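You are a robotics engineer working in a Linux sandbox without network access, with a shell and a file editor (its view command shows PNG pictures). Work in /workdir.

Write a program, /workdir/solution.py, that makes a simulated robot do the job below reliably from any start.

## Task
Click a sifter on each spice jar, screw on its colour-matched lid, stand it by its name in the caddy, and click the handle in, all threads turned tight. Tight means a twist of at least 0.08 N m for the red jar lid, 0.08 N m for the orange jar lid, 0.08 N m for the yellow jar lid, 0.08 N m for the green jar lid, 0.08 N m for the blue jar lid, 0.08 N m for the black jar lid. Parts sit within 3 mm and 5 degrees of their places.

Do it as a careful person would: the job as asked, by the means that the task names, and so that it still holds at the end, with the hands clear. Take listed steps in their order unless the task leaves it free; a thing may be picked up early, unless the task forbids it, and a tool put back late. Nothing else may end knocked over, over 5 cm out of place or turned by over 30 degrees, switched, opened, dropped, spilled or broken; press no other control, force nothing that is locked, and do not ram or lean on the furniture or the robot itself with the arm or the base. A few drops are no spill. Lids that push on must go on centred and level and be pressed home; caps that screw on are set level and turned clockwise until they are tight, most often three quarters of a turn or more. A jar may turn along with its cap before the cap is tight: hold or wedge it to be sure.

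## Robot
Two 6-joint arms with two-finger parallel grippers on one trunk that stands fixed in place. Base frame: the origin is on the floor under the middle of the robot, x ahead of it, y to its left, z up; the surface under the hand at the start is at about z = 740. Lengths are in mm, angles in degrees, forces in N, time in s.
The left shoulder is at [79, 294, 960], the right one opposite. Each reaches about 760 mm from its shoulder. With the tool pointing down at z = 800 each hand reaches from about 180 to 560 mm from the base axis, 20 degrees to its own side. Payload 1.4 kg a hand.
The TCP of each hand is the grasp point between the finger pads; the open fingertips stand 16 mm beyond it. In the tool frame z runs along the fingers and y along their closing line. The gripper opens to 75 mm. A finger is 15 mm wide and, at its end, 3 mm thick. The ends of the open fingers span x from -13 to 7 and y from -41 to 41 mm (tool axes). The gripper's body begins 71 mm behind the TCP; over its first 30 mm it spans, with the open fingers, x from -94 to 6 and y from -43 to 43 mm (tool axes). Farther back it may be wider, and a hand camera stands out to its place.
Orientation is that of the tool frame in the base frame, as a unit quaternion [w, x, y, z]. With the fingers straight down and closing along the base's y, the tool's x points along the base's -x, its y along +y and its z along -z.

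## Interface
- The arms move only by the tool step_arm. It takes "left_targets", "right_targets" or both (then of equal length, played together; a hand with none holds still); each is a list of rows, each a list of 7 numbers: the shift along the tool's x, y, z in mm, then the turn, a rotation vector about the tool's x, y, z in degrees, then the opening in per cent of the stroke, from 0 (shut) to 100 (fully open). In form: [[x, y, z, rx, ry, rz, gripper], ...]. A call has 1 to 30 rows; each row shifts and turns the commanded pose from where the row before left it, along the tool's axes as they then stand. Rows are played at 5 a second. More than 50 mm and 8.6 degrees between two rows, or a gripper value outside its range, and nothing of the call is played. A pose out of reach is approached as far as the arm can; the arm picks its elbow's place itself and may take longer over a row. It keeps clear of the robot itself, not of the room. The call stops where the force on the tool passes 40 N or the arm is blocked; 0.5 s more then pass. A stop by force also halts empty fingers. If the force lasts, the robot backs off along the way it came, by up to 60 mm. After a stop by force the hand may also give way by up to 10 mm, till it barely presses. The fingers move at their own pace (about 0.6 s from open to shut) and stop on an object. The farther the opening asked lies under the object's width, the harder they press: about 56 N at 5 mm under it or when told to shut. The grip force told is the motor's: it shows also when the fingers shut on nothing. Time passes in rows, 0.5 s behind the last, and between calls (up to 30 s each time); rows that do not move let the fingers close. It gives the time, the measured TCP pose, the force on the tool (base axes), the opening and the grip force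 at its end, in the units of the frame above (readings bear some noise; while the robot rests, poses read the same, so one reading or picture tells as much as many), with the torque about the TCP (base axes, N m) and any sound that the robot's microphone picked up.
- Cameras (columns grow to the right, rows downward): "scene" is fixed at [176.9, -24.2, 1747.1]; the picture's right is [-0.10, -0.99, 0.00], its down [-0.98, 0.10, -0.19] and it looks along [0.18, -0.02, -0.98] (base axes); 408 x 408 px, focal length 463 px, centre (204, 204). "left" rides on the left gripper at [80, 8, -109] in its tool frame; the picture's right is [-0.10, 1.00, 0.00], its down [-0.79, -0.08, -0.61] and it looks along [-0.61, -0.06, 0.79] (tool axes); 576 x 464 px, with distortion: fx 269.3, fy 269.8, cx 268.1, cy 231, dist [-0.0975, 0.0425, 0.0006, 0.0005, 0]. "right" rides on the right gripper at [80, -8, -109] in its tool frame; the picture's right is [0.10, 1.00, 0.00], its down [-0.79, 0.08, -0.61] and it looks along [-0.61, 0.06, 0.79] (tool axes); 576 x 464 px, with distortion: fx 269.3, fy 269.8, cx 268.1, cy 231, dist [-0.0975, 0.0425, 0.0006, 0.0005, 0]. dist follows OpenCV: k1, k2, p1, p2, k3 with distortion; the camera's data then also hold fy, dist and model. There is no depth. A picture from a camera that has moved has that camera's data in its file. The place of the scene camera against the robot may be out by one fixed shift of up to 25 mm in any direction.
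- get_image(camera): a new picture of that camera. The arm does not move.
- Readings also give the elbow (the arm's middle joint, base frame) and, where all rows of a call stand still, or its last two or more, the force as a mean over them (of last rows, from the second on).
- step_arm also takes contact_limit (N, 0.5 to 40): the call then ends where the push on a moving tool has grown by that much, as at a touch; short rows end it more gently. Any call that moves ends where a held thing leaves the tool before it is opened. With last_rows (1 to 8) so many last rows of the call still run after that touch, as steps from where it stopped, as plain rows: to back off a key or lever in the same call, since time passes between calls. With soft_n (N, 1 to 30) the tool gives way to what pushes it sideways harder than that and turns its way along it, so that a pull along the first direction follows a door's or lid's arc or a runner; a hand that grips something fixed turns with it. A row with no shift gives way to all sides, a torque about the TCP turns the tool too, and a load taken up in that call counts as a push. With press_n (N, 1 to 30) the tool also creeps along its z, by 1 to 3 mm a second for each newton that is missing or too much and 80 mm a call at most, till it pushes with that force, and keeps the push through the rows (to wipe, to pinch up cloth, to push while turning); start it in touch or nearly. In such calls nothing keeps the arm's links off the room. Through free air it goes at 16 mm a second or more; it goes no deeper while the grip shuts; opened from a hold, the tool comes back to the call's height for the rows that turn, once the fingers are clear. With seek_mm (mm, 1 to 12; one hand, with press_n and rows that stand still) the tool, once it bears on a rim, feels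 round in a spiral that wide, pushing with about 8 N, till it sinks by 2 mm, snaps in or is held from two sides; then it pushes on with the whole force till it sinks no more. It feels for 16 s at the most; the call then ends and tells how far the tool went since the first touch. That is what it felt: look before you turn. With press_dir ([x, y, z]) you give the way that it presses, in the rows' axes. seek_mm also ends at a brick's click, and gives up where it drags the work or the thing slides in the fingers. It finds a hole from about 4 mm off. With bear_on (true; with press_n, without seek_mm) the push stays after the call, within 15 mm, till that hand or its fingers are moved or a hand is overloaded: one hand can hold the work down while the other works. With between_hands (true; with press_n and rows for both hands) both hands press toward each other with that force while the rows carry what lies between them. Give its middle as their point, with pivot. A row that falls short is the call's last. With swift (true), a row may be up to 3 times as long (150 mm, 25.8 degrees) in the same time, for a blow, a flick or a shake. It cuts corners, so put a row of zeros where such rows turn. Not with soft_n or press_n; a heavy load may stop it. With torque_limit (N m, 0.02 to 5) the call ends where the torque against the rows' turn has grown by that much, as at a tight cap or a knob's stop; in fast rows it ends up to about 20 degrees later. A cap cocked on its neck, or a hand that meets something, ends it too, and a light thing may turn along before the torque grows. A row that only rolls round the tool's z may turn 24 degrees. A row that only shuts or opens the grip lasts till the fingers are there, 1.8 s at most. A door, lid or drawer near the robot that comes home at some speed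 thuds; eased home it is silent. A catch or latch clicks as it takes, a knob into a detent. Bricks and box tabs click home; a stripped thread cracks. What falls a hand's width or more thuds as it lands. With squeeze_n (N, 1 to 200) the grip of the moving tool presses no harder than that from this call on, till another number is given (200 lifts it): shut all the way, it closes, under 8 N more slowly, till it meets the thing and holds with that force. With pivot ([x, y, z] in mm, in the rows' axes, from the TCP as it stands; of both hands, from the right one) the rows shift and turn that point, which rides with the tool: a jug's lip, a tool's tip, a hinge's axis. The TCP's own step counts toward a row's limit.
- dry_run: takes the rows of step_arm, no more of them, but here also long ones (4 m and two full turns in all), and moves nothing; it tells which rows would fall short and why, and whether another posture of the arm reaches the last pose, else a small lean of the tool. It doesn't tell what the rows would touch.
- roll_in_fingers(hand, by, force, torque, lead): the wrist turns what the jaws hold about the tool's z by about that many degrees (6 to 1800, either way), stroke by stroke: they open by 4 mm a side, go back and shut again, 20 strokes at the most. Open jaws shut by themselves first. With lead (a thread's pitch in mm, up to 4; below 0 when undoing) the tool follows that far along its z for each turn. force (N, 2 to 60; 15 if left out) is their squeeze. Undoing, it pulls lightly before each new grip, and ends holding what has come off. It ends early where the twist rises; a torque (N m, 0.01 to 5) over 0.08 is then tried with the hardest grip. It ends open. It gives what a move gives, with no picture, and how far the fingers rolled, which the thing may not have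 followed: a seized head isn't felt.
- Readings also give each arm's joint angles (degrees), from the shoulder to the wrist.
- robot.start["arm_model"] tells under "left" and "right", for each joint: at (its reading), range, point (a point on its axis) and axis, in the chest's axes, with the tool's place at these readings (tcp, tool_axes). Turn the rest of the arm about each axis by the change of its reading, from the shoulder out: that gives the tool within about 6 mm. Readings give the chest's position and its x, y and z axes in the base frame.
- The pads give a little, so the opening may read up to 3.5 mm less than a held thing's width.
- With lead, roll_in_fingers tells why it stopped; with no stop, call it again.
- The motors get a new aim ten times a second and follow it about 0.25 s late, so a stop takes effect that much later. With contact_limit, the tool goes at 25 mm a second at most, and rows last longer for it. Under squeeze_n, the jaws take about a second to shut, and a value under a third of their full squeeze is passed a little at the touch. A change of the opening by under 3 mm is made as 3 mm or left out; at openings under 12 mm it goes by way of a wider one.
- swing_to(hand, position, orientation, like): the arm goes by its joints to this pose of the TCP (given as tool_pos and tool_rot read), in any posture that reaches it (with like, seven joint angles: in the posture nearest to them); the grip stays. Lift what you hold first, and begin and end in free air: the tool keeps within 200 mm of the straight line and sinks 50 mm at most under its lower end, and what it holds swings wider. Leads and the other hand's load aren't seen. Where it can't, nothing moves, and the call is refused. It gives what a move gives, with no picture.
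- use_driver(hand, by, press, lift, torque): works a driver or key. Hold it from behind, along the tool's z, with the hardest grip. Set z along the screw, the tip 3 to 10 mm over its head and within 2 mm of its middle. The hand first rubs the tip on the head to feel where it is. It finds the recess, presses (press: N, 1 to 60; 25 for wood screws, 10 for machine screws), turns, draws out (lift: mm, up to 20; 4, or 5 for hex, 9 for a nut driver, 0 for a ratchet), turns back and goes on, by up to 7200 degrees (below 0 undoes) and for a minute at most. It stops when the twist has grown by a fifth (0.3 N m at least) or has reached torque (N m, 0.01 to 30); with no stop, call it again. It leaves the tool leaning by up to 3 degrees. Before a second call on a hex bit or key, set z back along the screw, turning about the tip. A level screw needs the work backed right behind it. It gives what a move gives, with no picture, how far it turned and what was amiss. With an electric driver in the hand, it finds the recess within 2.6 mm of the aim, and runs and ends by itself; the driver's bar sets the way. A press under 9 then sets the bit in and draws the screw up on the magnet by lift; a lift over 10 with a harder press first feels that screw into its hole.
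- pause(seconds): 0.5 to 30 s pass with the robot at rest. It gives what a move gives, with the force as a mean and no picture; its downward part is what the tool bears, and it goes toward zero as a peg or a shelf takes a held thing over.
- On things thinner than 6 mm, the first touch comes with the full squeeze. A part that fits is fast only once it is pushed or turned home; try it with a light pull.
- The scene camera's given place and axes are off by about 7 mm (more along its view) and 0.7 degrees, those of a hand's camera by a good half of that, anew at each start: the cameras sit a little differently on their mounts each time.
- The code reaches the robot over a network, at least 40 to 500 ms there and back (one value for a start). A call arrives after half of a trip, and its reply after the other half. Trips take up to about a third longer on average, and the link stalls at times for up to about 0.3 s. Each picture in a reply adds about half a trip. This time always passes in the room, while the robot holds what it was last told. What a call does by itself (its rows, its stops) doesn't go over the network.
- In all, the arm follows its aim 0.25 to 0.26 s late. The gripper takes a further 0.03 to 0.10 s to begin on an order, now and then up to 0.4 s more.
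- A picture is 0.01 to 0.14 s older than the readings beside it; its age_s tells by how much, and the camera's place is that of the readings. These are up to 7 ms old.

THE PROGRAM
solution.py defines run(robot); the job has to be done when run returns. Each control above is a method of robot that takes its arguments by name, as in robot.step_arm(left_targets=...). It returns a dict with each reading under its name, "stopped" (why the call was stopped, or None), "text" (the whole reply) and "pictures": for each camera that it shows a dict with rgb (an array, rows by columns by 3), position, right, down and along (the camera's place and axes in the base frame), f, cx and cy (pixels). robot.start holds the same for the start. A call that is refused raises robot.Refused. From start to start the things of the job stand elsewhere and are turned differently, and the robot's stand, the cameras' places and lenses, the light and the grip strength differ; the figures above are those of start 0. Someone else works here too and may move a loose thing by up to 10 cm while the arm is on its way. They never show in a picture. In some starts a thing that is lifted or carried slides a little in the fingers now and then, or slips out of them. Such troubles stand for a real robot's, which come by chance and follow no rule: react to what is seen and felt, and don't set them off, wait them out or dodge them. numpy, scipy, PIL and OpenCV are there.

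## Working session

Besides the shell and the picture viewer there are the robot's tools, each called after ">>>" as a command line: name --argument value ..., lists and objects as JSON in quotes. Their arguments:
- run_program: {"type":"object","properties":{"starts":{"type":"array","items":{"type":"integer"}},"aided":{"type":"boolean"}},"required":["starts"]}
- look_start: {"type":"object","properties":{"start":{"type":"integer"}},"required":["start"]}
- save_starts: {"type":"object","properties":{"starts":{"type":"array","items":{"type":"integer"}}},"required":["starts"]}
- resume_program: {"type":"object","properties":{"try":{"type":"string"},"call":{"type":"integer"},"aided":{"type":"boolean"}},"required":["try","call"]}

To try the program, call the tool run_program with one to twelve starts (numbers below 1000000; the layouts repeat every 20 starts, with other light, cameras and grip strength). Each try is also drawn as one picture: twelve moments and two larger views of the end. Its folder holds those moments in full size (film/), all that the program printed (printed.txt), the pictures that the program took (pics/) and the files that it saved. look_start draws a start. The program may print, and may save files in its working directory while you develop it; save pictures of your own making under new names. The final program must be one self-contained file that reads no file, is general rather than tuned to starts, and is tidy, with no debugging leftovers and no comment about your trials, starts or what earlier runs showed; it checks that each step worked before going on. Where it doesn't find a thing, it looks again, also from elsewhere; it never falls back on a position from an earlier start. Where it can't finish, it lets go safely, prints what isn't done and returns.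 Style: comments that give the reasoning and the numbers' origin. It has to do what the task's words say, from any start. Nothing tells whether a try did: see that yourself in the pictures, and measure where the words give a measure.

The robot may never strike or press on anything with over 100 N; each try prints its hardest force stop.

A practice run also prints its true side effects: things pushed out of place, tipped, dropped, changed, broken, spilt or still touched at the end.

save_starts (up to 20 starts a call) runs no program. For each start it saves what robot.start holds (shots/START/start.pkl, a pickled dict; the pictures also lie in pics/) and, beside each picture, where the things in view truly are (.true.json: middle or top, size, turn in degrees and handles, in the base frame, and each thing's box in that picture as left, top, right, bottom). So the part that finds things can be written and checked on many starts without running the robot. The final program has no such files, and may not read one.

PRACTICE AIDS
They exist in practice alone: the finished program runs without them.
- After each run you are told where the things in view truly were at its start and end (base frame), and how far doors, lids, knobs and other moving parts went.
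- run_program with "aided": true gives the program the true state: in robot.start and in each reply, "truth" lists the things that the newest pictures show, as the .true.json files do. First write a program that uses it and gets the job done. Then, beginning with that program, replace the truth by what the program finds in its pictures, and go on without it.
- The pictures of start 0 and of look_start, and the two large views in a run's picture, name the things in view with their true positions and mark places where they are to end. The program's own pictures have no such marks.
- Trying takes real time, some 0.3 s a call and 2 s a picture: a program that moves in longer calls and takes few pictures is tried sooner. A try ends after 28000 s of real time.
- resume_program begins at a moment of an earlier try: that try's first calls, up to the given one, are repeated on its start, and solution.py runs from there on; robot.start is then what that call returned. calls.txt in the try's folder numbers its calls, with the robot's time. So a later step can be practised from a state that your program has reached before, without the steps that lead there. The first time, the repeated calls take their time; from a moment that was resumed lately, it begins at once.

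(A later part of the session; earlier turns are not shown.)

```bash
cd /workdir && sed -n 420,600p src/h_job.py
```

```text
        place = self.halfway(thing, here, there)
        if place is not None:
            yield lambda: self.shift(thing, place, here)

    def righting_steps(self):
        """A fallen jar is taken with the hand slanted toward its foot, so that a quarter turn stands it up.
        If it lies the wrong way round for that, it is first laid anew."""
        fallen = [jar for jar in self.jars if jar.fallen]
        for jar in fallen:
            here = self.holds(jar, jar.at)
            righting = {grip: here[grip] for grip in here if grip[1] in RIGHTING}
            with self.supposing(jar, jar.at):
                place = self.halfway(jar, righting, righting)
            if place is not None:
                yield lambda: self.shift(jar, place, righting)
            way = self.bed(jar, here)
            if way:
                yield lambda: self.lay_anew(jar, *way)
        yield from self.clearing_steps([(jar, jar.at) for jar in fallen])

    def bench_steps(self):
        """Lids are turned with the hand upright, which only reaches 46 cm: bring the jars within that."""
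        for jar in sorted(self.jars_at_hand(), key=lambda jar: self.nearest_foot(jar.at)):
            if not jar.fast and not self.turnable(jar):
                here = self.holds(jar, jar.at)
                place = self.bench(jar, here)
                if place is not None:
                    yield lambda: self.shift(jar, place, here)

    def sifter_steps(self):
        sifters = [thing for thing in self.loose() if thing.kind == "sifter"]
        jars = [jar for jar in self.jars_at_hand() if not jar.top]
        if not (sifters and jars):
            return
        heres = {sifter: self.holds(sifter, sifter.at) for sifter in sifters}
        theres = {jar: self.holds(sifters[0], jar.at + UP * SIFTER_RESTS, onto=jar) for jar in jars}
        ways = {sifter: [(shared(heres[sifter], theres[jar]), jar) for jar in jars
                         if shared(heres[sifter], theres[jar])] for sifter in sifters}
        # The sifter with the fewest jars open to it chooses first.
        for sifter in sorted(sifters, key=lambda s: (not ways[s], len(ways[s]), self.nearest_foot(s.at))):
            if ways[sifter]:
                way, jar = max(ways[sifter], key=lambda option: option[0][0] + self.keen(option[0][1]))
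                yield lambda: self.click_sifter(sifter, jar, *way[1:])
            else:
                yield from self.relays(sifter, heres[sifter], max(theres.values(), key=len))

    def lid_steps(self):
        options = []
        for jar in [jar for jar in self.jars_at_hand() if jar.top and not jar.fast]:
            lid, spans = self.lid_of(jar), {arm: self.turning_range(arm, jar, jar.at) for arm in self.arms}
            there = {(arm, 0): ((span[1] - span[0]) / 100, span) for arm, span in spans.items() if span}
            if jar.top == "lid" and there:
                arm = max(there, key=lambda grip: there[grip][0])[0]
                yield lambda: self.tighten(jar, arm, spans[arm])
            elif lid in self.loose():
                here = self.holds(lid, lid.at)
                way = shared(here, there)
                rank = way[0] / 10 + self.keen(way[1]) if way else max([self.keen(a) for a, _ in here] + [0])
                options.append((rank, lid, jar, way, here, there))
        for _, lid, jar, way, here, there in sorted(options, key=lambda option: -option[0]):
            if way:
                yield lambda: self.put_lid_on(jar, way[1], *way[3:])
            else:
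                yield from self.relays(lid, here, there)

    def well_steps(self, jars):
        """Far wells first: reaching for them, the hand's camera passes low over the near ones."""
        for jar in sorted(jars, key=lambda jar: -self.nearest_foot(self.well(jar)) - self.well(jar)[0] / 2):
            here, there = self.holds(jar, jar.at), self.holds(jar, self.well(jar))
            way = shared(here, there)
            if way:
                yield lambda: self.stand_in_well(jar, *way[1:])
            else:
                yield from self.relays(jar, here, there)

    def handle_steps(self):
        handle = self.handle
        if (handle in self.known and handle.holder and not handle.fast
                and all(jar.holder is self.caddy for jar in self.jars)):
            options = [(merit, arm, grip, seat) for arm in self.arms for merit, grip, seat in self.handle_grasps(arm)]
            if options:
                yield lambda: self.fit_handle(*max(options, key=lambda option: option[0])[1:])

    def clearing_steps(self, needs):
        """Where the hand can't get to one of these things at its place, move away what is in its way."""
        for thing, base in needs:
            for other in [] if self.holds(thing, base) else self.loose():
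                if other is thing or apart(other.at, base) > 200:
                    continue
                with self.supposing(other, NOWHERE):
                    grips = foremost(self.holds(thing, base))
                here = self.holds(other, other.at)

                def judge(place):
                    leg = shared(here, self.holds(other, place, foremost(here)))
                    with self.supposing(other, place):
                        if leg and self.holds(thing, base, grips):
                            return leg[0] + 3 * (other.kind == "jar" and self.turnable(other))

                if grips and here:
                    place = self.best_spot(other, 15, lambda places: -distances(places, other.at) / 300, judge)
                    if place is not None:
                        yield lambda: self.shift(other, place, here)

    def steps(self):
        """All that can be done next, in the task's order. Only what can't be done at all is passed over."""
        def where(things):
            return [(thing, thing.at) for thing in things if thing in self.loose()]

        if not self.bare.any():
            yield self.get_bearings
        if len(self.known) < len(self.things) and self.searches < 3:
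            yield self.comb_table
        yield from self.righting_steps()
        yield from self.bench_steps()
        yield from self.sifter_steps()
        yield from self.clearing_steps(where(self.sifters))
        yield from self.lid_steps()
        yield from self.clearing_steps(where(self.lids + [jar for jar in self.jars if not jar.fast]))
        if self.caddy in self.known:
            capped = [jar for jar in self.jars_at_hand() if jar.fast]
            yield from self.well_steps(capped)
            yield from self.clearing_steps(where(capped) + [(jar, self.well(jar)) for jar in capped])
            yield from self.handle_steps()
        if not all(arm.parked for arm in self.arms):
            yield self.overview     # the hands end clear of the work, and all is checked once more

    def next_step(self):
        self.sort_colours()
        return next(self.steps(), None)

    def work(self):
        setbacks = 0
        for count in itertools.count():
            try:
                self.attempt = None
                self.unclasp()
                self.find_missed()
                for arm in self.arms:
                    if arm.held:
                        self.put_back(arm)
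                if count >= MOST_STEPS or setbacks >= MOST_SETBACKS:
                    for arm in self.arms:
                        self.park(arm)
                    break
                step = self.next_step()
                if step is None:
                    break
                step()
            except (Setback, self.robot.Refused) as setback:
                print(f"Setback: {setback}.")
                setbacks += 1
                self.failed += [self.attempt] if self.attempt else []
                if setbacks > MOST_SETBACKS + 8:
                    break
        self.report()

    def report(self):
        undone = []
        for jar in self.jars:
            lacks = [words for words, done in (("sifter", jar.top), ("tight lid", jar.fast),
                                               ("place in the caddy", jar.holder is self.caddy)) if not done]
            undone += [f"the {jar} lacks its {', '.join(lacks)}"] if lacks else []
        undone += [] if self.handle.fast else ["the handle isn't clicked in"]
        undone += [f"the {arm.hand} hand still holds the {arm.held}" for arm in self.arms if arm.held]
        print("Not done: " + "; ".join(undone) + "." if undone else "The job is done.")


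def run(robot):
    Job(robot).work()
```

```bash
cd /workdir && cat src/f_room.py
```

```text
# --------------------------------------------------------------------------
# The room: what stands where, and what the hand would touch
# --------------------------------------------------------------------------

LOOSE_IN_STAND = np.array([0.5, 0.5, 0.5, 2.0, 0.3, 0.7])       # the handle may lean by some degrees in it


def footprint(thing):
    """Half length, half width and corner radius of the space that a thing takes on the table."""
    if thing.fallen:
        return (*FALLEN_SIZE[:2] / 2, 0)
    return {"sifter": (0, 0, SIFTER_R), "lid": (0, 0, LID_R), "jar": (0, 0, LID_R),
            "caddy": (*CADDY_SIZE[:2] / 2, 0), "stand": (*STAND_SIZE[:2] / 2, 0),
            "handle": (LEG_X - 3, 0, GRIP_R)}[thing.kind]


def gap_to(thing, points):
    """Level distance from points to a thing's footprint."""
    pose, (length, width, radius) = thing.pose(), footprint(thing)
    local = (np.asarray(points)[..., :2] - pose[:2, 3]) @ rot([0, 0, bearing(pose[:3, 0])])[:2, :2]
    return np.linalg.norm(np.maximum(np.abs(local) - [length, width], 0), axis=-1) - radius


def hand_points(width):
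    """Points on the hand's hull in the tool frame: fingers, rails, motor, camera and wrist."""
    points = []
    for z, front, thick in ((16, -5, 3), (10, -11, 4.2), (4, -17.5, 5.3), (-3, -24, 6.5), (-11, -30.5, 8),
                            (-20, -40, 12), (-30, -50, 16.5), (-41, -68, 21), (-53, -90, 24.5)):
        points += itertools.product(np.linspace(front, 5.5, 2 - int(front / 14)),
                                    (-width / 2 - thick, width / 2 + thick), [z])
    points += itertools.product(np.linspace(-94, 8, 5), np.linspace(-62, 62, 6), (-60, -90))
    points += itertools.product((74, 102), (-22, 0, 22), (-104, -132))
    points += itertools.product((25, 50), (-12, 12), [-108])
    for z in (-125, -165, -200):
        points += list(arc(36, z, 8, centre=(-44, 0))[0])
    return np.array(points, float)


def hull_of(arm):
    """Points on the hand and round the ends of what it holds, in the tool frame."""
    points, held = hand_points(max(arm.width, arm.opening * STROKE / 100)), arm.held
    if held is None:
        return points
    if held.kind == "handle":
        load = np.array([[x, 0, z] for x in (-LEG_X, LEG_X) for z in (0, 40)], float)
    else:
        load = np.vstack([arc(footprint(held)[2], z, 10)[0] for z in (0, height_of(held))] + [np.zeros(3)])
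    return np.vstack([points, carry(held.local(), load)])


class Obstacles:
    """Things as upright blocks with rounded corners, with the table, the robot's plate and its arms' feet."""

    def __init__(self, things, robot_shift):
        blocks = [(*t.at[:2], bearing(t.pose()[:3, 0]), *footprint(t), t.at[2] + height_of(t)) for t in things]
        blocks += [(robot_shift, 0, 0, PLATE_EDGE, 434, 0, PLATE_TOP)]
        blocks += [(robot_shift + 60, 300 * side, 0, 0, 0, 66, 1010) for side in SIDE.values()]
        self.x, self.y, yaw, self.length, self.width, self.radius, self.top = np.array(blocks).T[:, :, None]
        self.cos, self.sin = np.cos(np.radians(yaw)), np.sin(np.radians(yaw))

    def distances(self, points):
        x, y = points[:, 0] - self.x, points[:, 1] - self.y
        aside = np.hypot(np.maximum(np.abs(self.cos * x + self.sin * y) - self.length, 0),
                         np.maximum(np.abs(self.cos * y - self.sin * x) - self.width, 0)) - self.radius
        above = points[:, 2] - self.top
        return np.where((aside > 0) & (above > 0), np.hypot(aside, above), np.maximum(aside, above)).min(0)

    def clearance(self, pose, hull):
        """mm to spare, beyond what the hand may stray: 2 mm at the TCP and 3 degrees about it."""
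        points, lever = carry(pose, hull), np.linalg.norm(hull, axis=1)
        off_table = (points[:, 2] - TABLE - 4)[np.hypot(hull[:, 0], hull[:, 2] - 8) > 22]     # the pads may skim it
        return min((self.distances(points) - 2 - 0.05 * lever).min(), off_table.min())


class Room:
    def __init__(self, robot):
        self.robot = robot
        belief = self.belief = Belief()
        self.arms = [Arm(robot, hand, belief) for hand in SIDE]
        self.scene_pose = given_pose(robot.start["pictures"]["scene"])
        self.scene_error = belief.add([12, 12, 20, 0.6, 0.6, 0.6])
        self.caddy, self.stand, self.handle = (Thing(belief, kind) for kind in ("caddy", "stand", "handle"))
        self.jars = [Thing(belief, "jar", colour) for colour in WELLS]
        self.lids = [Thing(belief, "lid", colour) for colour in WELLS]
        self.sifters = [Thing(belief, "sifter") for _ in WELLS]
        self.handle.put(frame(UP * STAND_FLOOR), LOOSE_IN_STAND, self.stand)
        self.all_lids = list(self.lids)     # self.lids and self.sifters hold those not yet on a jar
        self.attempt = None     # what a hand is about to do
        self.failed = []        # the attempts in which something went wrong
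        self.missed = set()     # things not seen where they were believed to be
        self.vacancies = []     # (thing, place), for each time that a hand's camera hasn't seen it there
        self.bare = np.zeros(GRID.shape[:2], bool)      # table that is known to be table

    @property
    def things(self):
        return [self.caddy, self.stand, self.handle, *self.jars, *self.lids, *self.sifters]

    @property
    def known(self):
        return [t for t in self.things if t.rough is not None and getattr(t.holder, "rough", 0) is not None]

    def lid_of(self, jar):
        return next(lid for lid in self.all_lids if lid.colour == jar.colour)

    def well(self, jar, height=WELL_FLOOR):
        return carry(self.caddy.pose(), [*WELLS[jar.colour], height])

    def obstacles(self, *but):
        return Obstacles([t for t in self.known if t not in but and not isinstance(t.holder, Arm)],
                         max(self.belief.mean[arm.foot[0]] for arm in self.arms))

    def scene_camera(self, values):
        return nudged(self.scene_pose, values[self.scene_error])

    def view_of(self, arm):
        picture = self.robot.get_image(camera=arm.hand)["pictures"][arm.hand]
        arm.note_picture(picture)
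        view = View(picture, arm.camera())
        if arm.finger_sightings < 2 and not arm.held:
            self.sight_fingers(arm, view)
        hide_hand(view, arm)
        return view

    def fit(self, arm, view, may_stray):
        """Fit a hand camera's picture. Where that goes badly, allow for a hand that is a degree off in its
        joints, or for a load that has slid by some mm; but that is believed only if it fits clearly better."""
        belief, mean, cov = self.belief, self.belief.mean, self.belief.cov

        def allowing(stray, slide):
            belief.mean, belief.cov = mean.copy(), cov.copy()
            belief.loosen(arm.play, stray * PLAY)
            if arm.held:
                arm.allow_slide(slide)
            return Survey(belief, view, arm.camera, np.r_[arm.index, arm.mount], self.known).run()

        best, stray = allowing(0, 0.4), 0
        if may_stray:
            other = allowing(10, 0.4)
            if other.agreement() > best.agreement() + 0.15:
                best, stray = other, 10
        for slide in (3, 8) if arm.held else ():
            if best.support.get(arm.held, 0) < 0.85:
                other = allowing(stray, slide)
                if other.support.get(arm.held, 0) > best.support.get(arm.held, 0) + 0.15:
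                    best = other
        return best.adopt()

    def look(self, arm):
        view = self.view_of(arm)
        before = self.belief.mean.copy(), self.belief.cov.copy()
        survey = self.fit(arm, view, may_stray=False)
        if survey.agreement() < 0.5:        # the arm may still have been swaying
            self.belief.mean, self.belief.cov = before
            arm.send([], rest=3)
            survey = self.fit(arm, self.view_of(arm), may_stray=True)
        self.vacancies = [(thing, place) for thing, place in self.vacancies if not survey.sees(thing)]
        self.study(survey)
        self.vacancies += [(thing, thing.at) for thing in self.missed if survey.misses(thing)]
        chart = Chart(survey.view)
        for thing in self.jars + self.lids if chart.table is not None else ():
            if thing.holder is None and not thing.fallen and thing in survey.things and survey.sees(thing):
                thing.votes[chart.colour_of(thing, survey.things)] += 1
        return survey

    def ruled_out(self, thing, place):
        """From far above, other things can pass for a part; two close looks overrule that."""
        return sum(other is thing and apart(place, vacancy) < 15 for other, vacancy in self.vacancies) >= 2

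    def sort_colours(self):
        """From above, paprika and cayenne look much alike: go by what the close pictures have shown."""
        for group in [jar for jar in self.jars if jar.top != "lid"], self.lids:
            def merit(colours):
                return sum(t.votes[colour] + (t.colour == colour) / 2 for t, colour in zip(group, colours))

            for thing, colour in zip(group, max(itertools.permutations([t.colour for t in group]), key=merit)):
                thing.colour = colour

    def sight_fingers(self, arm, view):
        """The fingers show how the camera sits on the hand, if what is behind them is bright."""
        before = self.belief.mean.copy(), self.belief.cov.copy()
        survey = Survey(self.belief, view, arm.camera, np.r_[arm.index, arm.mount], [arm.fingers]).run()
        if survey.support.get(arm.fingers, 0) >= 0.85:
            arm.finger_sightings += 1
        else:
            self.belief.mean, self.belief.cov = before
        view.pose = arm.camera()

    def look_from_above(self):
        picture = self.robot.get_image(camera="scene")["pictures"]["scene"]
        view = View(picture, self.scene_camera(self.belief.mean))
        survey = Survey(self.belief, view, self.scene_camera, self.scene_error, self.known).run()
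        survey.support.update({thing: 0.0 for thing in survey.support if self.ruled_out(thing, thing.at)})
        return self.study(survey)

    def map_table(self, view):
        """Where a thing may be set down: among the parts, or on wood 45 mm from all else."""
        points = np.c_[GRID.reshape(-1, 2), np.full(GRID.size // 2, TABLE)]
        wood = ndimage.uniform_filter(Chart(view).likeness("table", 0.0), 3) > 0.35
        taken = np.any([hides(t, view.eye, points) for t in self.known], 0).reshape(wood.shape)
        among = np.zeros(wood.shape, np.uint8)
        cells = np.array([(t.at[:2] - GRID[0, 0])[::-1] / CELL for t in self.known], np.int32)
        cv2.fillConvexPoly(among, cv2.convexHull(cells), 1)
        inner = ndimage.distance_transform_edt(wood | ndimage.binary_dilation(taken | (among > 0), iterations=3))
        regions = ndimage.label((inner * CELL > 45) | (among > 0))[0]
        self.bare = regions == regions[among > 0][0]

    def study(self, survey):
        """After the fit of what is known, look for what is unknown or no longer in its place."""
        free = [t for t in self.known if t.holder is None and t is not self.handle]
        for thing in free:
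            if survey.visible.get(thing, 0) > 0.25 and not survey.sees(thing):
                self.confirm(survey, thing, thing.pose(), thing.fallen, 0.6)      # it may only have been nudged
        self.missed = {t for t in self.known
                       if not survey.sees(t) and (t in self.missed or t in free and survey.misses(t))}
        wanted = [t for t in self.things if t is not self.handle and (t.rough is None or t in self.missed)]
        if wanted:
            self.find(survey, wanted)
            survey.things = self.known
        return survey

    def postures(self, thing):
        """How a thing may be found (height over the table, fallen or not), and where: once the work has
        begun, a jar that was dropped may lie on its side or stand on the caddy."""
        found = {(0.0, False): True}
        if thing.fast and self.caddy in self.known:
            in_well = np.min([distances(GRID, self.well(jar)) for jar in self.jars], 0) < 7
            on_top = (gap_to(self.caddy, GRID) <= 0) & ~in_well
            found = {(0.0, False): gap_to(self.caddy, GRID) > 15,
                     (WELL_FLOOR, False): in_well, (CADDY_SIZE[2], False): on_top}
        if thing.kind == "jar" and self.bare.any():
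            found[0.0, True] = found[0.0, False]
        return found

    def find(self, survey, wanted):
        chart = Chart(survey.view)
        if chart.table is None:
            return
        filled = [jar.colour for jar in self.jars if jar.holder is self.caddy]
        scores = {}
        for thing in wanted:
            for posture, where in self.postures(thing).items():
                score, turn = chart.scores(thing, *posture, filled)
                scores[thing, posture] = score * where, turn
        for _ in range(len(wanted) + 8):
            placed = [t for t in self.known if t not in wanted and t.holder is None]
            free = np.min([gap_to(t, GRID) for t in placed] + [np.full(GRID.shape[:2], 99)], 0)
            options = []
            for (thing, (floor, fallen)), (score, turn) in scores.items():
                # A thing is moved by 10 cm at most, and like things are laid out together.
                near = [thing] if thing.rough is not None else [t for t in placed if t.kind == thing.kind]
                stray = np.min([gap_to(t, GRID) for t in near], 0) if near else 0
                merit = score - np.maximum(stray - 130, 0) / 1500
                merit *= (floor > 0) | (free > sum(footprint(thing)[1:]) - 8)
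                cell = np.unravel_index(merit.argmax(), merit.shape)
                if thing in wanted and merit[cell] > 0.4:
                    # The caddy goes first, as parts of it look like the stand, and the black lid last.
                    rank = {"caddy": 1, "black lid": -1}.get(str(thing), 0) - 0.1 * fallen
                    options.append((rank + merit[cell], thing, floor, fallen, cell, turn[cell]))
            if not options:
                return
            _, thing, floor, fallen, cell, yaw = max(options, key=lambda option: option[0])
            # The caddy's colours can't be mistaken; wood on wood and glass have faint edges.
            least = {"caddy": 0.3, "stand": 0.5, "jar": 0.58}.get(thing.kind, 0.66)
            if self.confirm(survey, thing, frame([*GRID[cell], TABLE + floor], [0, 0, yaw]), fallen, least):
                wanted.remove(thing)
                thing.votes.clear()
            else:
                scores[thing, (floor, fallen)][0][distances(GRID, GRID[cell]) < 20] = 0

    def confirm(self, survey, thing, pose, fallen, least):
        """Accept that a thing stands at about this pose if at least this share of its outline fits there."""
        belief, camera = self.belief, survey.view.pose
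        before = thing.rough, thing.holder, thing.fallen, belief.mean.copy(), belief.cov.copy()
        thing.put(pose, Thing.ON_TABLE * (5 if fallen else 3), fallen=fallen)
        check = Survey(belief, survey.view, lambda values: camera, [], self.known).run([thing])
        if check.support.get(thing, 0) < least or self.ruled_out(thing, thing.at):
            thing.rough, thing.holder, thing.fallen, belief.mean, belief.cov = before
            return False
        survey.support[thing], survey.visible[thing] = check.support[thing], check.visible[thing]
        self.missed.discard(thing)
        top = thing.at + UP * height_of(thing)

        def placed_by(values):
            error = survey.camera_of(values) @ inverse(camera)
            eye, way = carry(error, camera[:3, 3]), error[:3, :3] @ (top - camera[:3, 3])
            return frame(eye + way * (top[2] - eye[2]) / way[2], [0, 0, rotvec(error[:3, :3])[2]])

        belief.loosen(thing.index, Thing.ON_TABLE * 1.5)
        belief.tie(thing.index, belief.slopes(placed_by, survey.camera_index))
        return True
```

```bash
cd /workdir && cat src/d_measure.py
```

```text
# --------------------------------------------------------------------------
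# The things' shapes, as measured in close pictures (mm, from the underside)
# --------------------------------------------------------------------------

SIFTER_R, SIFTER_H = 19.0, 9.0
LID_R, LID_H = 23.0, 22.0
JAR_H, SIFTED_H, CAPPED_H = 80.0, 81.3, 84.0    # a jar: bare, with its sifter, with its lid tight
SIFTER_RESTS, LID_RESTS = 73.0, 67.0    # their undersides when laid on a jar, before the click or turn
THREAD_PITCH = 4.0                      # so a lid comes down on its seat after 450 degrees
FALLEN_SIZE = np.array([84.0, 46.0, 46.0])
FALLEN = frame([-40, 0, 22.5], [0, 90, 0])      # a fallen jar's foot and axis, from the table under its middle
CADDY_SIZE = np.array([204.0, 160.0, 30.0])
WELL_R, WELL_FLOOR = 23.3, 8.0
# Where each spice's name stands in the caddy; a name's label has the colour of its jar's label and lid.
WELLS = {"green": (-66, 36), "blue": (0, 36), "black": (66, 36),            # thyme, garlic, pepper
         "red": (-66, -36), "orange": (0, -36), "yellow": (66, -36)}        # paprika, cayenne, curry
LABEL_Y, LABEL_SIZE = 69.3, np.array([52.0, 15.0])
STAND_SIZE, STAND_FLOOR = np.array([96.0, 52.0, 22.0]), 4.0
GRIP_Z, GRIP_R, LEG_X, LEG_R = 135.5, 8.9, 33.0, 3.9        # the handle
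HANDLE_RESTS, HANDLE_FLOOR = 9.0, 7.0   # its legs' ends in the caddy, before and after the click

# A finger's two edges as its hand's camera sees them: tool x, y beyond the pad, z.
FINGER_SLANT = np.array([[5.4, 0, 16.1], [-5.3, 0, 15.4], [-17.5, 0.3, 3.7], [-30.5, 1.0, -11.4],
                         [-46.5, 2.4, -27.0]])
FINGER_BACK = np.array([[5.2, 3.3, 14.1], [5.3, 5.3, 2.8], [5.1, 7.8, -10.8], [4.9, 17.1, -32.5],
                        [5.9, 24.3, -52.5]])

DARKER, EITHER, BRIGHTER = -1, 0, 1     # the inside of an outline against its outside


def arc(radius, z, count, middle=0.0, half=np.pi, centre=(0, 0), inside=EITHER):
    """Part of a level circle: points, the way out of the outline, and its contrast."""
    angles = middle + half * ((np.arange(count) + 0.5) * 2 / count - 1)
    out = np.c_[np.cos(angles), np.sin(angles), np.zeros(count)]
    return out * radius + [*centre, z], out, np.cross(UP, out), inside


def segment(start, end, out, count, inside=EITHER):
    start, end = np.asarray(start, float), np.asarray(end, float)
    share = (np.arange(count)[:, None] + 0.5) / count
    way = (end - start) / np.linalg.norm(end - start)
    return start + share * (end - start), np.tile(out, (count, 1)), np.tile(way, (count, 1)), inside


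def flanks(eye, start, end, radius, count):
    """The two sides of a rod, as seen from eye."""
    start, end = np.asarray(start, float), np.asarray(end, float)
    axis = (end - start) / np.linalg.norm(end - start)
    sight = eye - start - axis * ((eye - start) @ axis)
    distance = np.linalg.norm(sight)
    if distance < 1.5 * radius:
        return []
    sight, near = sight / distance, radius / distance
    outs = [near * sight + side * np.sqrt(1 - near ** 2) * np.cross(axis, sight) for side in (-1, 1)]
    sides = [segment(start + radius * out, end + radius * out, out, count) for out in outs]
    return [(*(np.vstack([a, b]) for a, b in zip(sides[0][:3], sides[1][:3])), EITHER)]


def rectangle(size, z, centre=(0, 0), count=5):
    corners = np.array([[1, 1], [-1, 1], [-1, -1], [1, -1], [1, 1]]) * size[:2] / 2 + centre
    sides = [segment([*(0.9 * a + 0.1 * b), z], [*(0.1 * a + 0.9 * b), z], out, count)
             for a, b, out in zip(corners, corners[1:], ([0, 1, 0], [-1, 0, 0], [0, -1, 0], [1, 0, 0]))]
    return (*(np.vstack([side[i] for side in sides]) for i in range(3)), EITHER)


def facing(eye):
    """The middle and the half width (radians) of the side that a jar or lid turns toward eye."""
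    return np.arctan2(eye[1], eye[0]), np.arccos(min(1.0, LID_R / max(np.hypot(*eye[:2]), 1.0)))


def sifter_outlines(z):
    return [arc(18.8, z, 32), arc(1.7, z, 8)]


def lid_outlines(z, eye):
    toward, near = facing(eye)
    found = flanks(eye, [0, 0, z - LID_H + 2], [0, 0, z - 2], 22.8, 4)
    if near > 0.6:
        found += [arc(22.6, z - LID_H, 14, toward, 0.8 * near)]
    if eye[2] > z:
        return found + [arc(22.6, z - 0.2, 28, toward + np.pi, np.pi - near)]
    return found + [arc(22.6, z - 0.2, 14, toward, 0.8 * near)]


def jar_outlines(jar, eye):
    toward, near = facing(eye)
    found = flanks(eye, [0, 0, 29], [0, 0, 52], 22.4, 7)      # along the label
    if near > 1.0:
        # The spice ends sharply against the glass, but garlic is too pale: its label serves.
        for z in (28.5, 52.5) if jar.colour == "blue" else (5.2, 56.0):
            found += [arc(22.4, z, 14, toward, 0.7 * near)]
    if jar.top == "lid":
        return found + lid_outlines(lid_height(jar.turned) + LID_H, eye)
    if eye[2] < JAR_H + np.hypot(*eye[:2]) / 4:     # seen from the side, its mouth doesn't show
        return found + flanks(eye, [0, 0, 8], [0, 0, 26], 22.0, 5)
    return found + (sifter_outlines(SIFTED_H) if jar.top else [arc(14.35, JAR_H, 32, inside=DARKER)])


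def outlines(thing, eye):
    """The edges that a thing shows toward eye (given in its own frame)."""
    if thing.fallen:
        return [(carry(FALLEN, points), out @ FALLEN[:3, :3].T, way @ FALLEN[:3, :3].T, inside)
                for points, out, way, inside in jar_outlines(thing, carry(inverse(FALLEN), eye))]
    if thing.kind == "fingers":
        found = []
        for side, (edge, out) in itertools.product((-1, 1), ((FINGER_SLANT, -1), (FINGER_BACK, 1))):
            edge = (edge + [0, thing.holder.width / 2, 0]) * [1, side, 1]
            pieces = [segment(a, b, [0, side * out, 0], 5) for a, b in zip(edge, edge[1:])]
            found.append((*(np.vstack([piece[i] for piece in pieces]) for i in range(3)), DARKER))
        return found
    if thing.kind == "sifter":
        return sifter_outlines(SIFTER_H)
    if thing.kind == "lid":
        return lid_outlines(LID_H, eye)
    if thing.kind == "jar":
        return jar_outlines(thing, eye)
    if thing.kind == "caddy":
        z = CADDY_SIZE[2]
        found = [rectangle(CADDY_SIZE, z, count=10)]
        for x, y in WELLS.values():
            found += [arc(WELL_R, z, 20, centre=(x, y), inside=DARKER),
                      rectangle(LABEL_SIZE, z, (x, np.sign(y) * LABEL_Y), 3)]
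        return found + [arc(4.5, z, 8, centre=(x, 0), inside=DARKER) for x in (-LEG_X, LEG_X)]
    if thing.kind == "stand":
        return [rectangle(STAND_SIZE, STAND_SIZE[2], count=8)]
    found = flanks(eye, [-17, 0, GRIP_Z], [17, 0, GRIP_Z], GRIP_R, 8)
    for x in (-LEG_X, LEG_X):
        found += flanks(eye, [x, 0, 4], [x, 0, GRIP_Z - 24], LEG_R, 20)
        found += [arc(LEG_R, 2.5, 4, np.arctan2(-eye[1], x - eye[0]), 0.6, (x, 0))]     # its rounded end
    return found


def lid_height(turned):
    return max(CAPPED_H - LID_H, LID_RESTS - THREAD_PITCH * turned / 360)


def height_of(thing):
    if thing.fallen:
        return FALLEN_SIZE[2]
    if thing.kind == "jar":
        return {None: JAR_H, "sifter": SIFTED_H, "lid": lid_height(thing.turned) + LID_H}[thing.top]
    return {"sifter": SIFTER_H, "lid": LID_H, "caddy": CADDY_SIZE[2], "stand": STAND_SIZE[2],
            "handle": GRIP_Z + GRIP_R}[thing.kind]


def behind_drum(eye, points, radius, height):
    """Which points an upright cylinder on the origin hides from eye."""
    sight = eye - points
    a = (sight[:, :2] ** 2).sum(1) + 1e-9
    b = (sight[:, :2] * points[:, :2]).sum(1)
    span = np.sqrt(np.maximum(b * b - a * ((points[:, :2] ** 2).sum(1) - radius ** 2), 0))
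    ends = np.sort((np.array([[0], [height]]) - points[:, 2]) / (sight[:, 2] + 1e-9), 0)
    return np.maximum((-b - span) / a, ends[0]).clip(0) < np.minimum((-b + span) / a, ends[1]).clip(None, 1)


def behind_box(eye, points, size):
    with np.errstate(divide="ignore", invalid="ignore"):
        low = (size * [-0.5, -0.5, 0] - points) / (eye - points)
        high = (size * [0.5, 0.5, 1] - points) / (eye - points)
    return np.maximum(np.minimum(low, high).max(1), 0) < np.minimum(np.maximum(low, high).min(1), 1)


def hides(thing, eye, points):
    back = inverse(thing.pose())
    eye, points = carry(back, eye), carry(back, points)
    if thing.kind in ("caddy", "stand"):
        return behind_box(eye, points, CADDY_SIZE if thing.kind == "caddy" else STAND_SIZE)
    if thing.kind == "handle":
        return np.zeros(len(points), bool)
    if thing.fallen:
        return behind_box(eye, points, FALLEN_SIZE)
    return behind_drum(eye, points, SIFTER_R + 1 if thing.kind == "sifter" else LID_R + 1, height_of(thing))


def hide_hand(view, arm):
    pose = arm.pose()
    tip = np.vstack([FINGER_SLANT[:4], FINGER_BACK[:3], [[5.4, 3, 16.1]]])
    root = np.vstack([FINGER_SLANT[3:], FINGER_BACK[2:], [[-75, 6, -50], [6, 6, -62], [6, 28, -62]]])
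    for side, part in itertools.product((-1, 1), (tip, root)):
        view.hide(carry(pose, (part + [0, arm.width / 2, 0]) * [1, side, 1]), 3)
    view.hide(carry(pose, list(itertools.product((-94, 8), (-66, 66), (-60, -130)))), 3)


# --------------------------------------------------------------------------
# Measuring: fit the outlines to a picture's edges and update the belief
# --------------------------------------------------------------------------

def enough(thing):
    """The share of its outline that has to lie on edges for a thing to count as seen. In a wrong place it is
    a quarter at most; the handle's bright legs mirror what is round them, so half of theirs may not show."""
    return 0.35 if thing.kind == "handle" else 0.5


class Trace:
    """The visible outline points of one thing in one view."""

    def __init__(self, view, thing, others):
        self.thing = thing
        pose = thing.pose()
        parts = outlines(thing, carry(inverse(pose), view.eye))
        local, out, way = (np.vstack([part[i] for part in parts]) for i in range(3))
        part = np.concatenate([np.full(len(p[0]), i) for i, p in enumerate(parts)])
        inside = np.concatenate([np.full(len(p[0]), p[3]) for p in parts])
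        points = carry(pose, local)
        pixels = view.project(points)
        tangent = view.project(carry(pose, local + 0.1 * way)) - pixels
        normal = tangent[:, ::-1] * [1, -1] / (np.linalg.norm(tangent, axis=1, keepdims=True) + 1e-9)
        normal *= np.sign(((view.project(carry(pose, local + 0.1 * out)) - pixels) * normal).sum(1))[:, None]
        keep = view.shows(pixels) & view.faces(points)
        for other in others:
            if other is not thing and keep.any():
                keep &= ~hides(other, view.eye, points)
        self.share = keep.mean()
        self.local, self.normal, self.part, self.inside = local[keep], normal[keep], part[keep], inside[keep]

    def __len__(self):
        return len(self.local)

    def thinned(self, step):
        self.local, self.normal, self.part, self.inside = (
            values[::step] for values in (self.local, self.normal, self.part, self.inside))
        return self

    def points(self):
        return carry(self.thing.pose(), self.local)

    def contrast(self, view, pixels, step, image=None):
        """Colour step across the outline, were it at these pixels (any leading axes)."""
        change = view.sample(pixels - step * self.normal, image) - view.sample(pixels + step * self.normal, image)
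        return np.linalg.norm(change, axis=-1) * (change.sum(-1) * self.inside >= 0)

    def edges(self, view, reach):
        """Offsets along the normals to the best edge within reach pixels, and which are sound."""
        pixels = view.project(self.points())
        offsets = np.arange(-reach - 0.5, reach + 0.6, 0.5)
        profile = self.contrast(view, pixels + offsets[:, None, None] * self.normal, 0.5)
        peaks = (profile[1:-1] >= profile[2:]) & (profile[1:-1] > profile[:-2])
        merit = peaks * profile[1:-1] * np.exp(-0.5 * (offsets[1:-1, None] / reach) ** 2)
        best, each = merit.argmax(0) + 1, np.arange(len(self))
        low, top, high = (profile[best + i, each] for i in (-1, 0, 1))
        offset = offsets[best] + 0.25 * (low - high) / np.minimum(low - 2 * top + high, -1e-6)
        # Grain and wood figure stay under some 8 grey levels a pixel.
        return offset, (merit.max(0) > 0) & (top > 9)


class Survey:
    """Fits things to one view. camera_of gives the camera's pose from the belief's values;
    things are all that may stand in the way."""

    def __init__(self, belief, view, camera_of, camera_index, things):
        self.belief, self.view, self.things = belief, view, things
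        self.camera_of, self.camera_index = camera_of, camera_index
        self.support = {}       # thing: share of its visible outline that lies on an edge
        self.visible = {}       # thing: share of its outline that is in sight
        self.outcome = None     # the belief's mean and covariance after the fit
        self.blurred = {}

    def traces(self, things):
        self.view.pose = self.camera_of(self.belief.mean)
        traces = [Trace(self.view, thing, self.things) for thing in things]
        return [trace for trace in traces if len(trace) >= 12]

    def pixel_slopes(self, trace, camera_slopes):
        """How the trace's pixels move with each of the belief's values: points x 2 x values."""
        points, thing = trace.points(), trace.thing
        pixels = self.view.project(points)
        push = np.stack([self.view.project(points + 0.01 * axis) - pixels for axis in np.eye(3)], -1) / 0.01

        def by_twist(centre):
            return np.concatenate([push, np.radians(np.cross((points - centre)[:, None], push))], -1)

        return (by_twist(thing.at) @ self.belief.slopes(thing.pose, thing.depends_on)
                - by_twist(self.view.eye) @ camera_slopes)

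    def merits(self, trace, shifts, blur):
        """How well the outline lies on edges after each of these shifts (pixels) of its points."""
        if blur not in self.blurred:
            self.blurred[blur] = cv2.GaussianBlur(self.view.smooth, (0, 0), 0.5 * blur)
        pixels = self.view.project(trace.points()) + shifts
        contrast = trace.contrast(self.view, pixels, 0.7 * blur, self.blurred[blur]) * self.view.shows(pixels)
        return np.sqrt(np.minimum(contrast, 70)).sum(1)

    def search(self, things):
        """Try the three ways in which the belief leaves these outlines most freedom, on a grid
        over three deviations, and go to where they fit the picture best."""
        traces = [trace.thinned(3 if len(things) > 2 else 1) for trace in self.traces(things)]
        if not traces:
            return
        camera_slopes = self.belief.slopes(self.camera_of, self.camera_index)
        slopes = [self.pixel_slopes(trace, camera_slopes) for trace in traces]
        flat = np.vstack([s.reshape(-1, s.shape[-1]) for s in slopes])
        gain = self.belief.cov @ flat.T
        power, ways = np.linalg.eigh(flat @ gain)
        power, ways = np.maximum(power[::-1][:3], 1e-9), ways[:, ::-1][:, :3]
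        spread = np.sqrt(2 * power / len(flat))         # pixels, root mean square
        pitch = max(1.0, (spread.prod() / 25) ** (1 / 3), spread[0] / 10)
        axes = [np.arange(-np.ceil(3 * s / pitch), np.ceil(3 * s / pitch) + 1) * pitch / s
                if s > 0.4 * pitch else [0.0] for s in spread]
        grid = np.array([g for g in itertools.product(*axes) if np.linalg.norm(g) < 3.6])
        changes = gain @ ways / np.sqrt(power)
        merit = sum(self.merits(trace, np.einsum("pav,gv->gpa", slope @ changes, grid), pitch)
                    for trace, slope in zip(traces, slopes))
        self.belief.mean = self.belief.mean + changes @ grid[np.argmax(merit * (1 - 0.005 * (grid ** 2).sum(1)))]

    def align(self, things, prior, most):
        """Slide each outline by itself to its best fit, by so many pixels at most, and move the
        belief to where most of them agree."""
        cov, rows, shifts = self.belief.cov, [], []
        camera_slopes = self.belief.slopes(self.camera_of, self.camera_index)
        for trace in self.traces(things):
            slope = self.pixel_slopes(trace, camera_slopes).mean(0)
            reach = int(min(most, 3 * np.sqrt(np.trace(slope @ cov @ slope.T)) + 1))
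            grid = np.array(list(itertools.product(range(-reach, reach + 1), repeat=2)), float)
            merit = self.merits(trace, grid[:, None], 1.5) * (1 - 0.05 * (grid ** 2).sum(1) / reach ** 2)
            rows.append(slope)
            shifts.append(grid[merit.argmax()] + slope @ (self.belief.mean - prior))
        if rows:
            rows, shifts = np.vstack(rows), np.concatenate(shifts)
            noise = np.full(len(shifts), 2.0)
            for _ in range(5):
                change = cov @ rows.T @ np.linalg.solve(rows @ cov @ rows.T + np.diag(noise), shifts)
                noise = 0.5 + np.repeat(((shifts - rows @ change) ** 2).reshape(-1, 2).sum(1), 2)
            self.belief.mean = prior + change

    def refine(self, things, prior, reach):
        """One Gauss-Newton step; returns the information that the edges give."""
        count = len(prior)
        information, pull = np.zeros((count, count)), np.zeros(count)
        traces = self.traces(things)
        camera_slopes = self.belief.slopes(self.camera_of, self.camera_index)
        for trace in traces:
            offset, sound = trace.edges(self.view, reach)
            self.support[trace.thing] = np.mean(sound & (np.abs(offset) < 0.9))
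            self.visible[trace.thing] = trace.share
            if (self.support[trace.thing] if reach <= 2 else sound.mean()) < 0.8 * enough(trace.thing):
                continue
            slopes = np.einsum("pav,pa->pv", self.pixel_slopes(trace, camera_slopes), trace.normal)
            # Edges are good to 0.3 px each; glare swells or shrinks a whole outline by
            # about as much, and shading shifts it by half of that.
            noise = np.diag(0.3 ** 2 * (1 + (offset / (0.3 * reach)) ** 2) ** 2 + 1e6 * ~sound)
            noise += (trace.part[:, None] == trace.part) * (0.3 ** 2 + 0.15 ** 2 * trace.normal @ trace.normal.T)
            weighted = np.linalg.solve(noise, slopes).T
            information += weighted @ slopes
            pull += weighted @ (offset * sound + slopes @ (self.belief.mean - prior))
        cov = self.belief.cov
        self.belief.mean = prior + np.linalg.solve(np.eye(count) + cov @ information, cov @ pull)
        return information

    def run(self, subjects=None):
        belief = self.belief
        prior, prior_cov = belief.mean.copy(), belief.cov
        things = [trace.thing for trace in self.traces(subjects or self.things)]
        for in_hand in (False, True):
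            self.search([thing for thing in things if isinstance(thing.holder, Arm) == in_hand])
        for most in (12, 5):
            self.align(things, prior, most)
        for reach in (4, 3, 2, 2):
            information = self.refine(things, prior, reach)
        cov = np.linalg.solve(np.eye(len(prior)) + prior_cov @ information, prior_cov)
        self.outcome = belief.mean, (cov + cov.T) / 2
        return self.adopt()

    def adopt(self):
        self.belief.mean, self.belief.cov = (values.copy() for values in self.outcome)
        self.view.pose = self.camera_of(self.belief.mean)
        return self

    def agreement(self):
        """How well the picture shows what stands in the room, on the whole."""
        shares = [share for thing, share in self.support.items()
                  if self.visible[thing] > 0.4 and not isinstance(thing.holder, Arm)]
        return np.median(shares) if shares else 1.0

    def sees(self, thing):
        """What sits in a thing hides much of it, but vouches for it."""
        return any(share >= enough(seen) for seen, share in self.support.items() if thing in (seen, seen.holder))

    def misses(self, thing):
        return self.visible.get(thing, 0) > 0.5 and self.support[thing] < 0.8 * enough(thing) and not self.sees(thing)
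```

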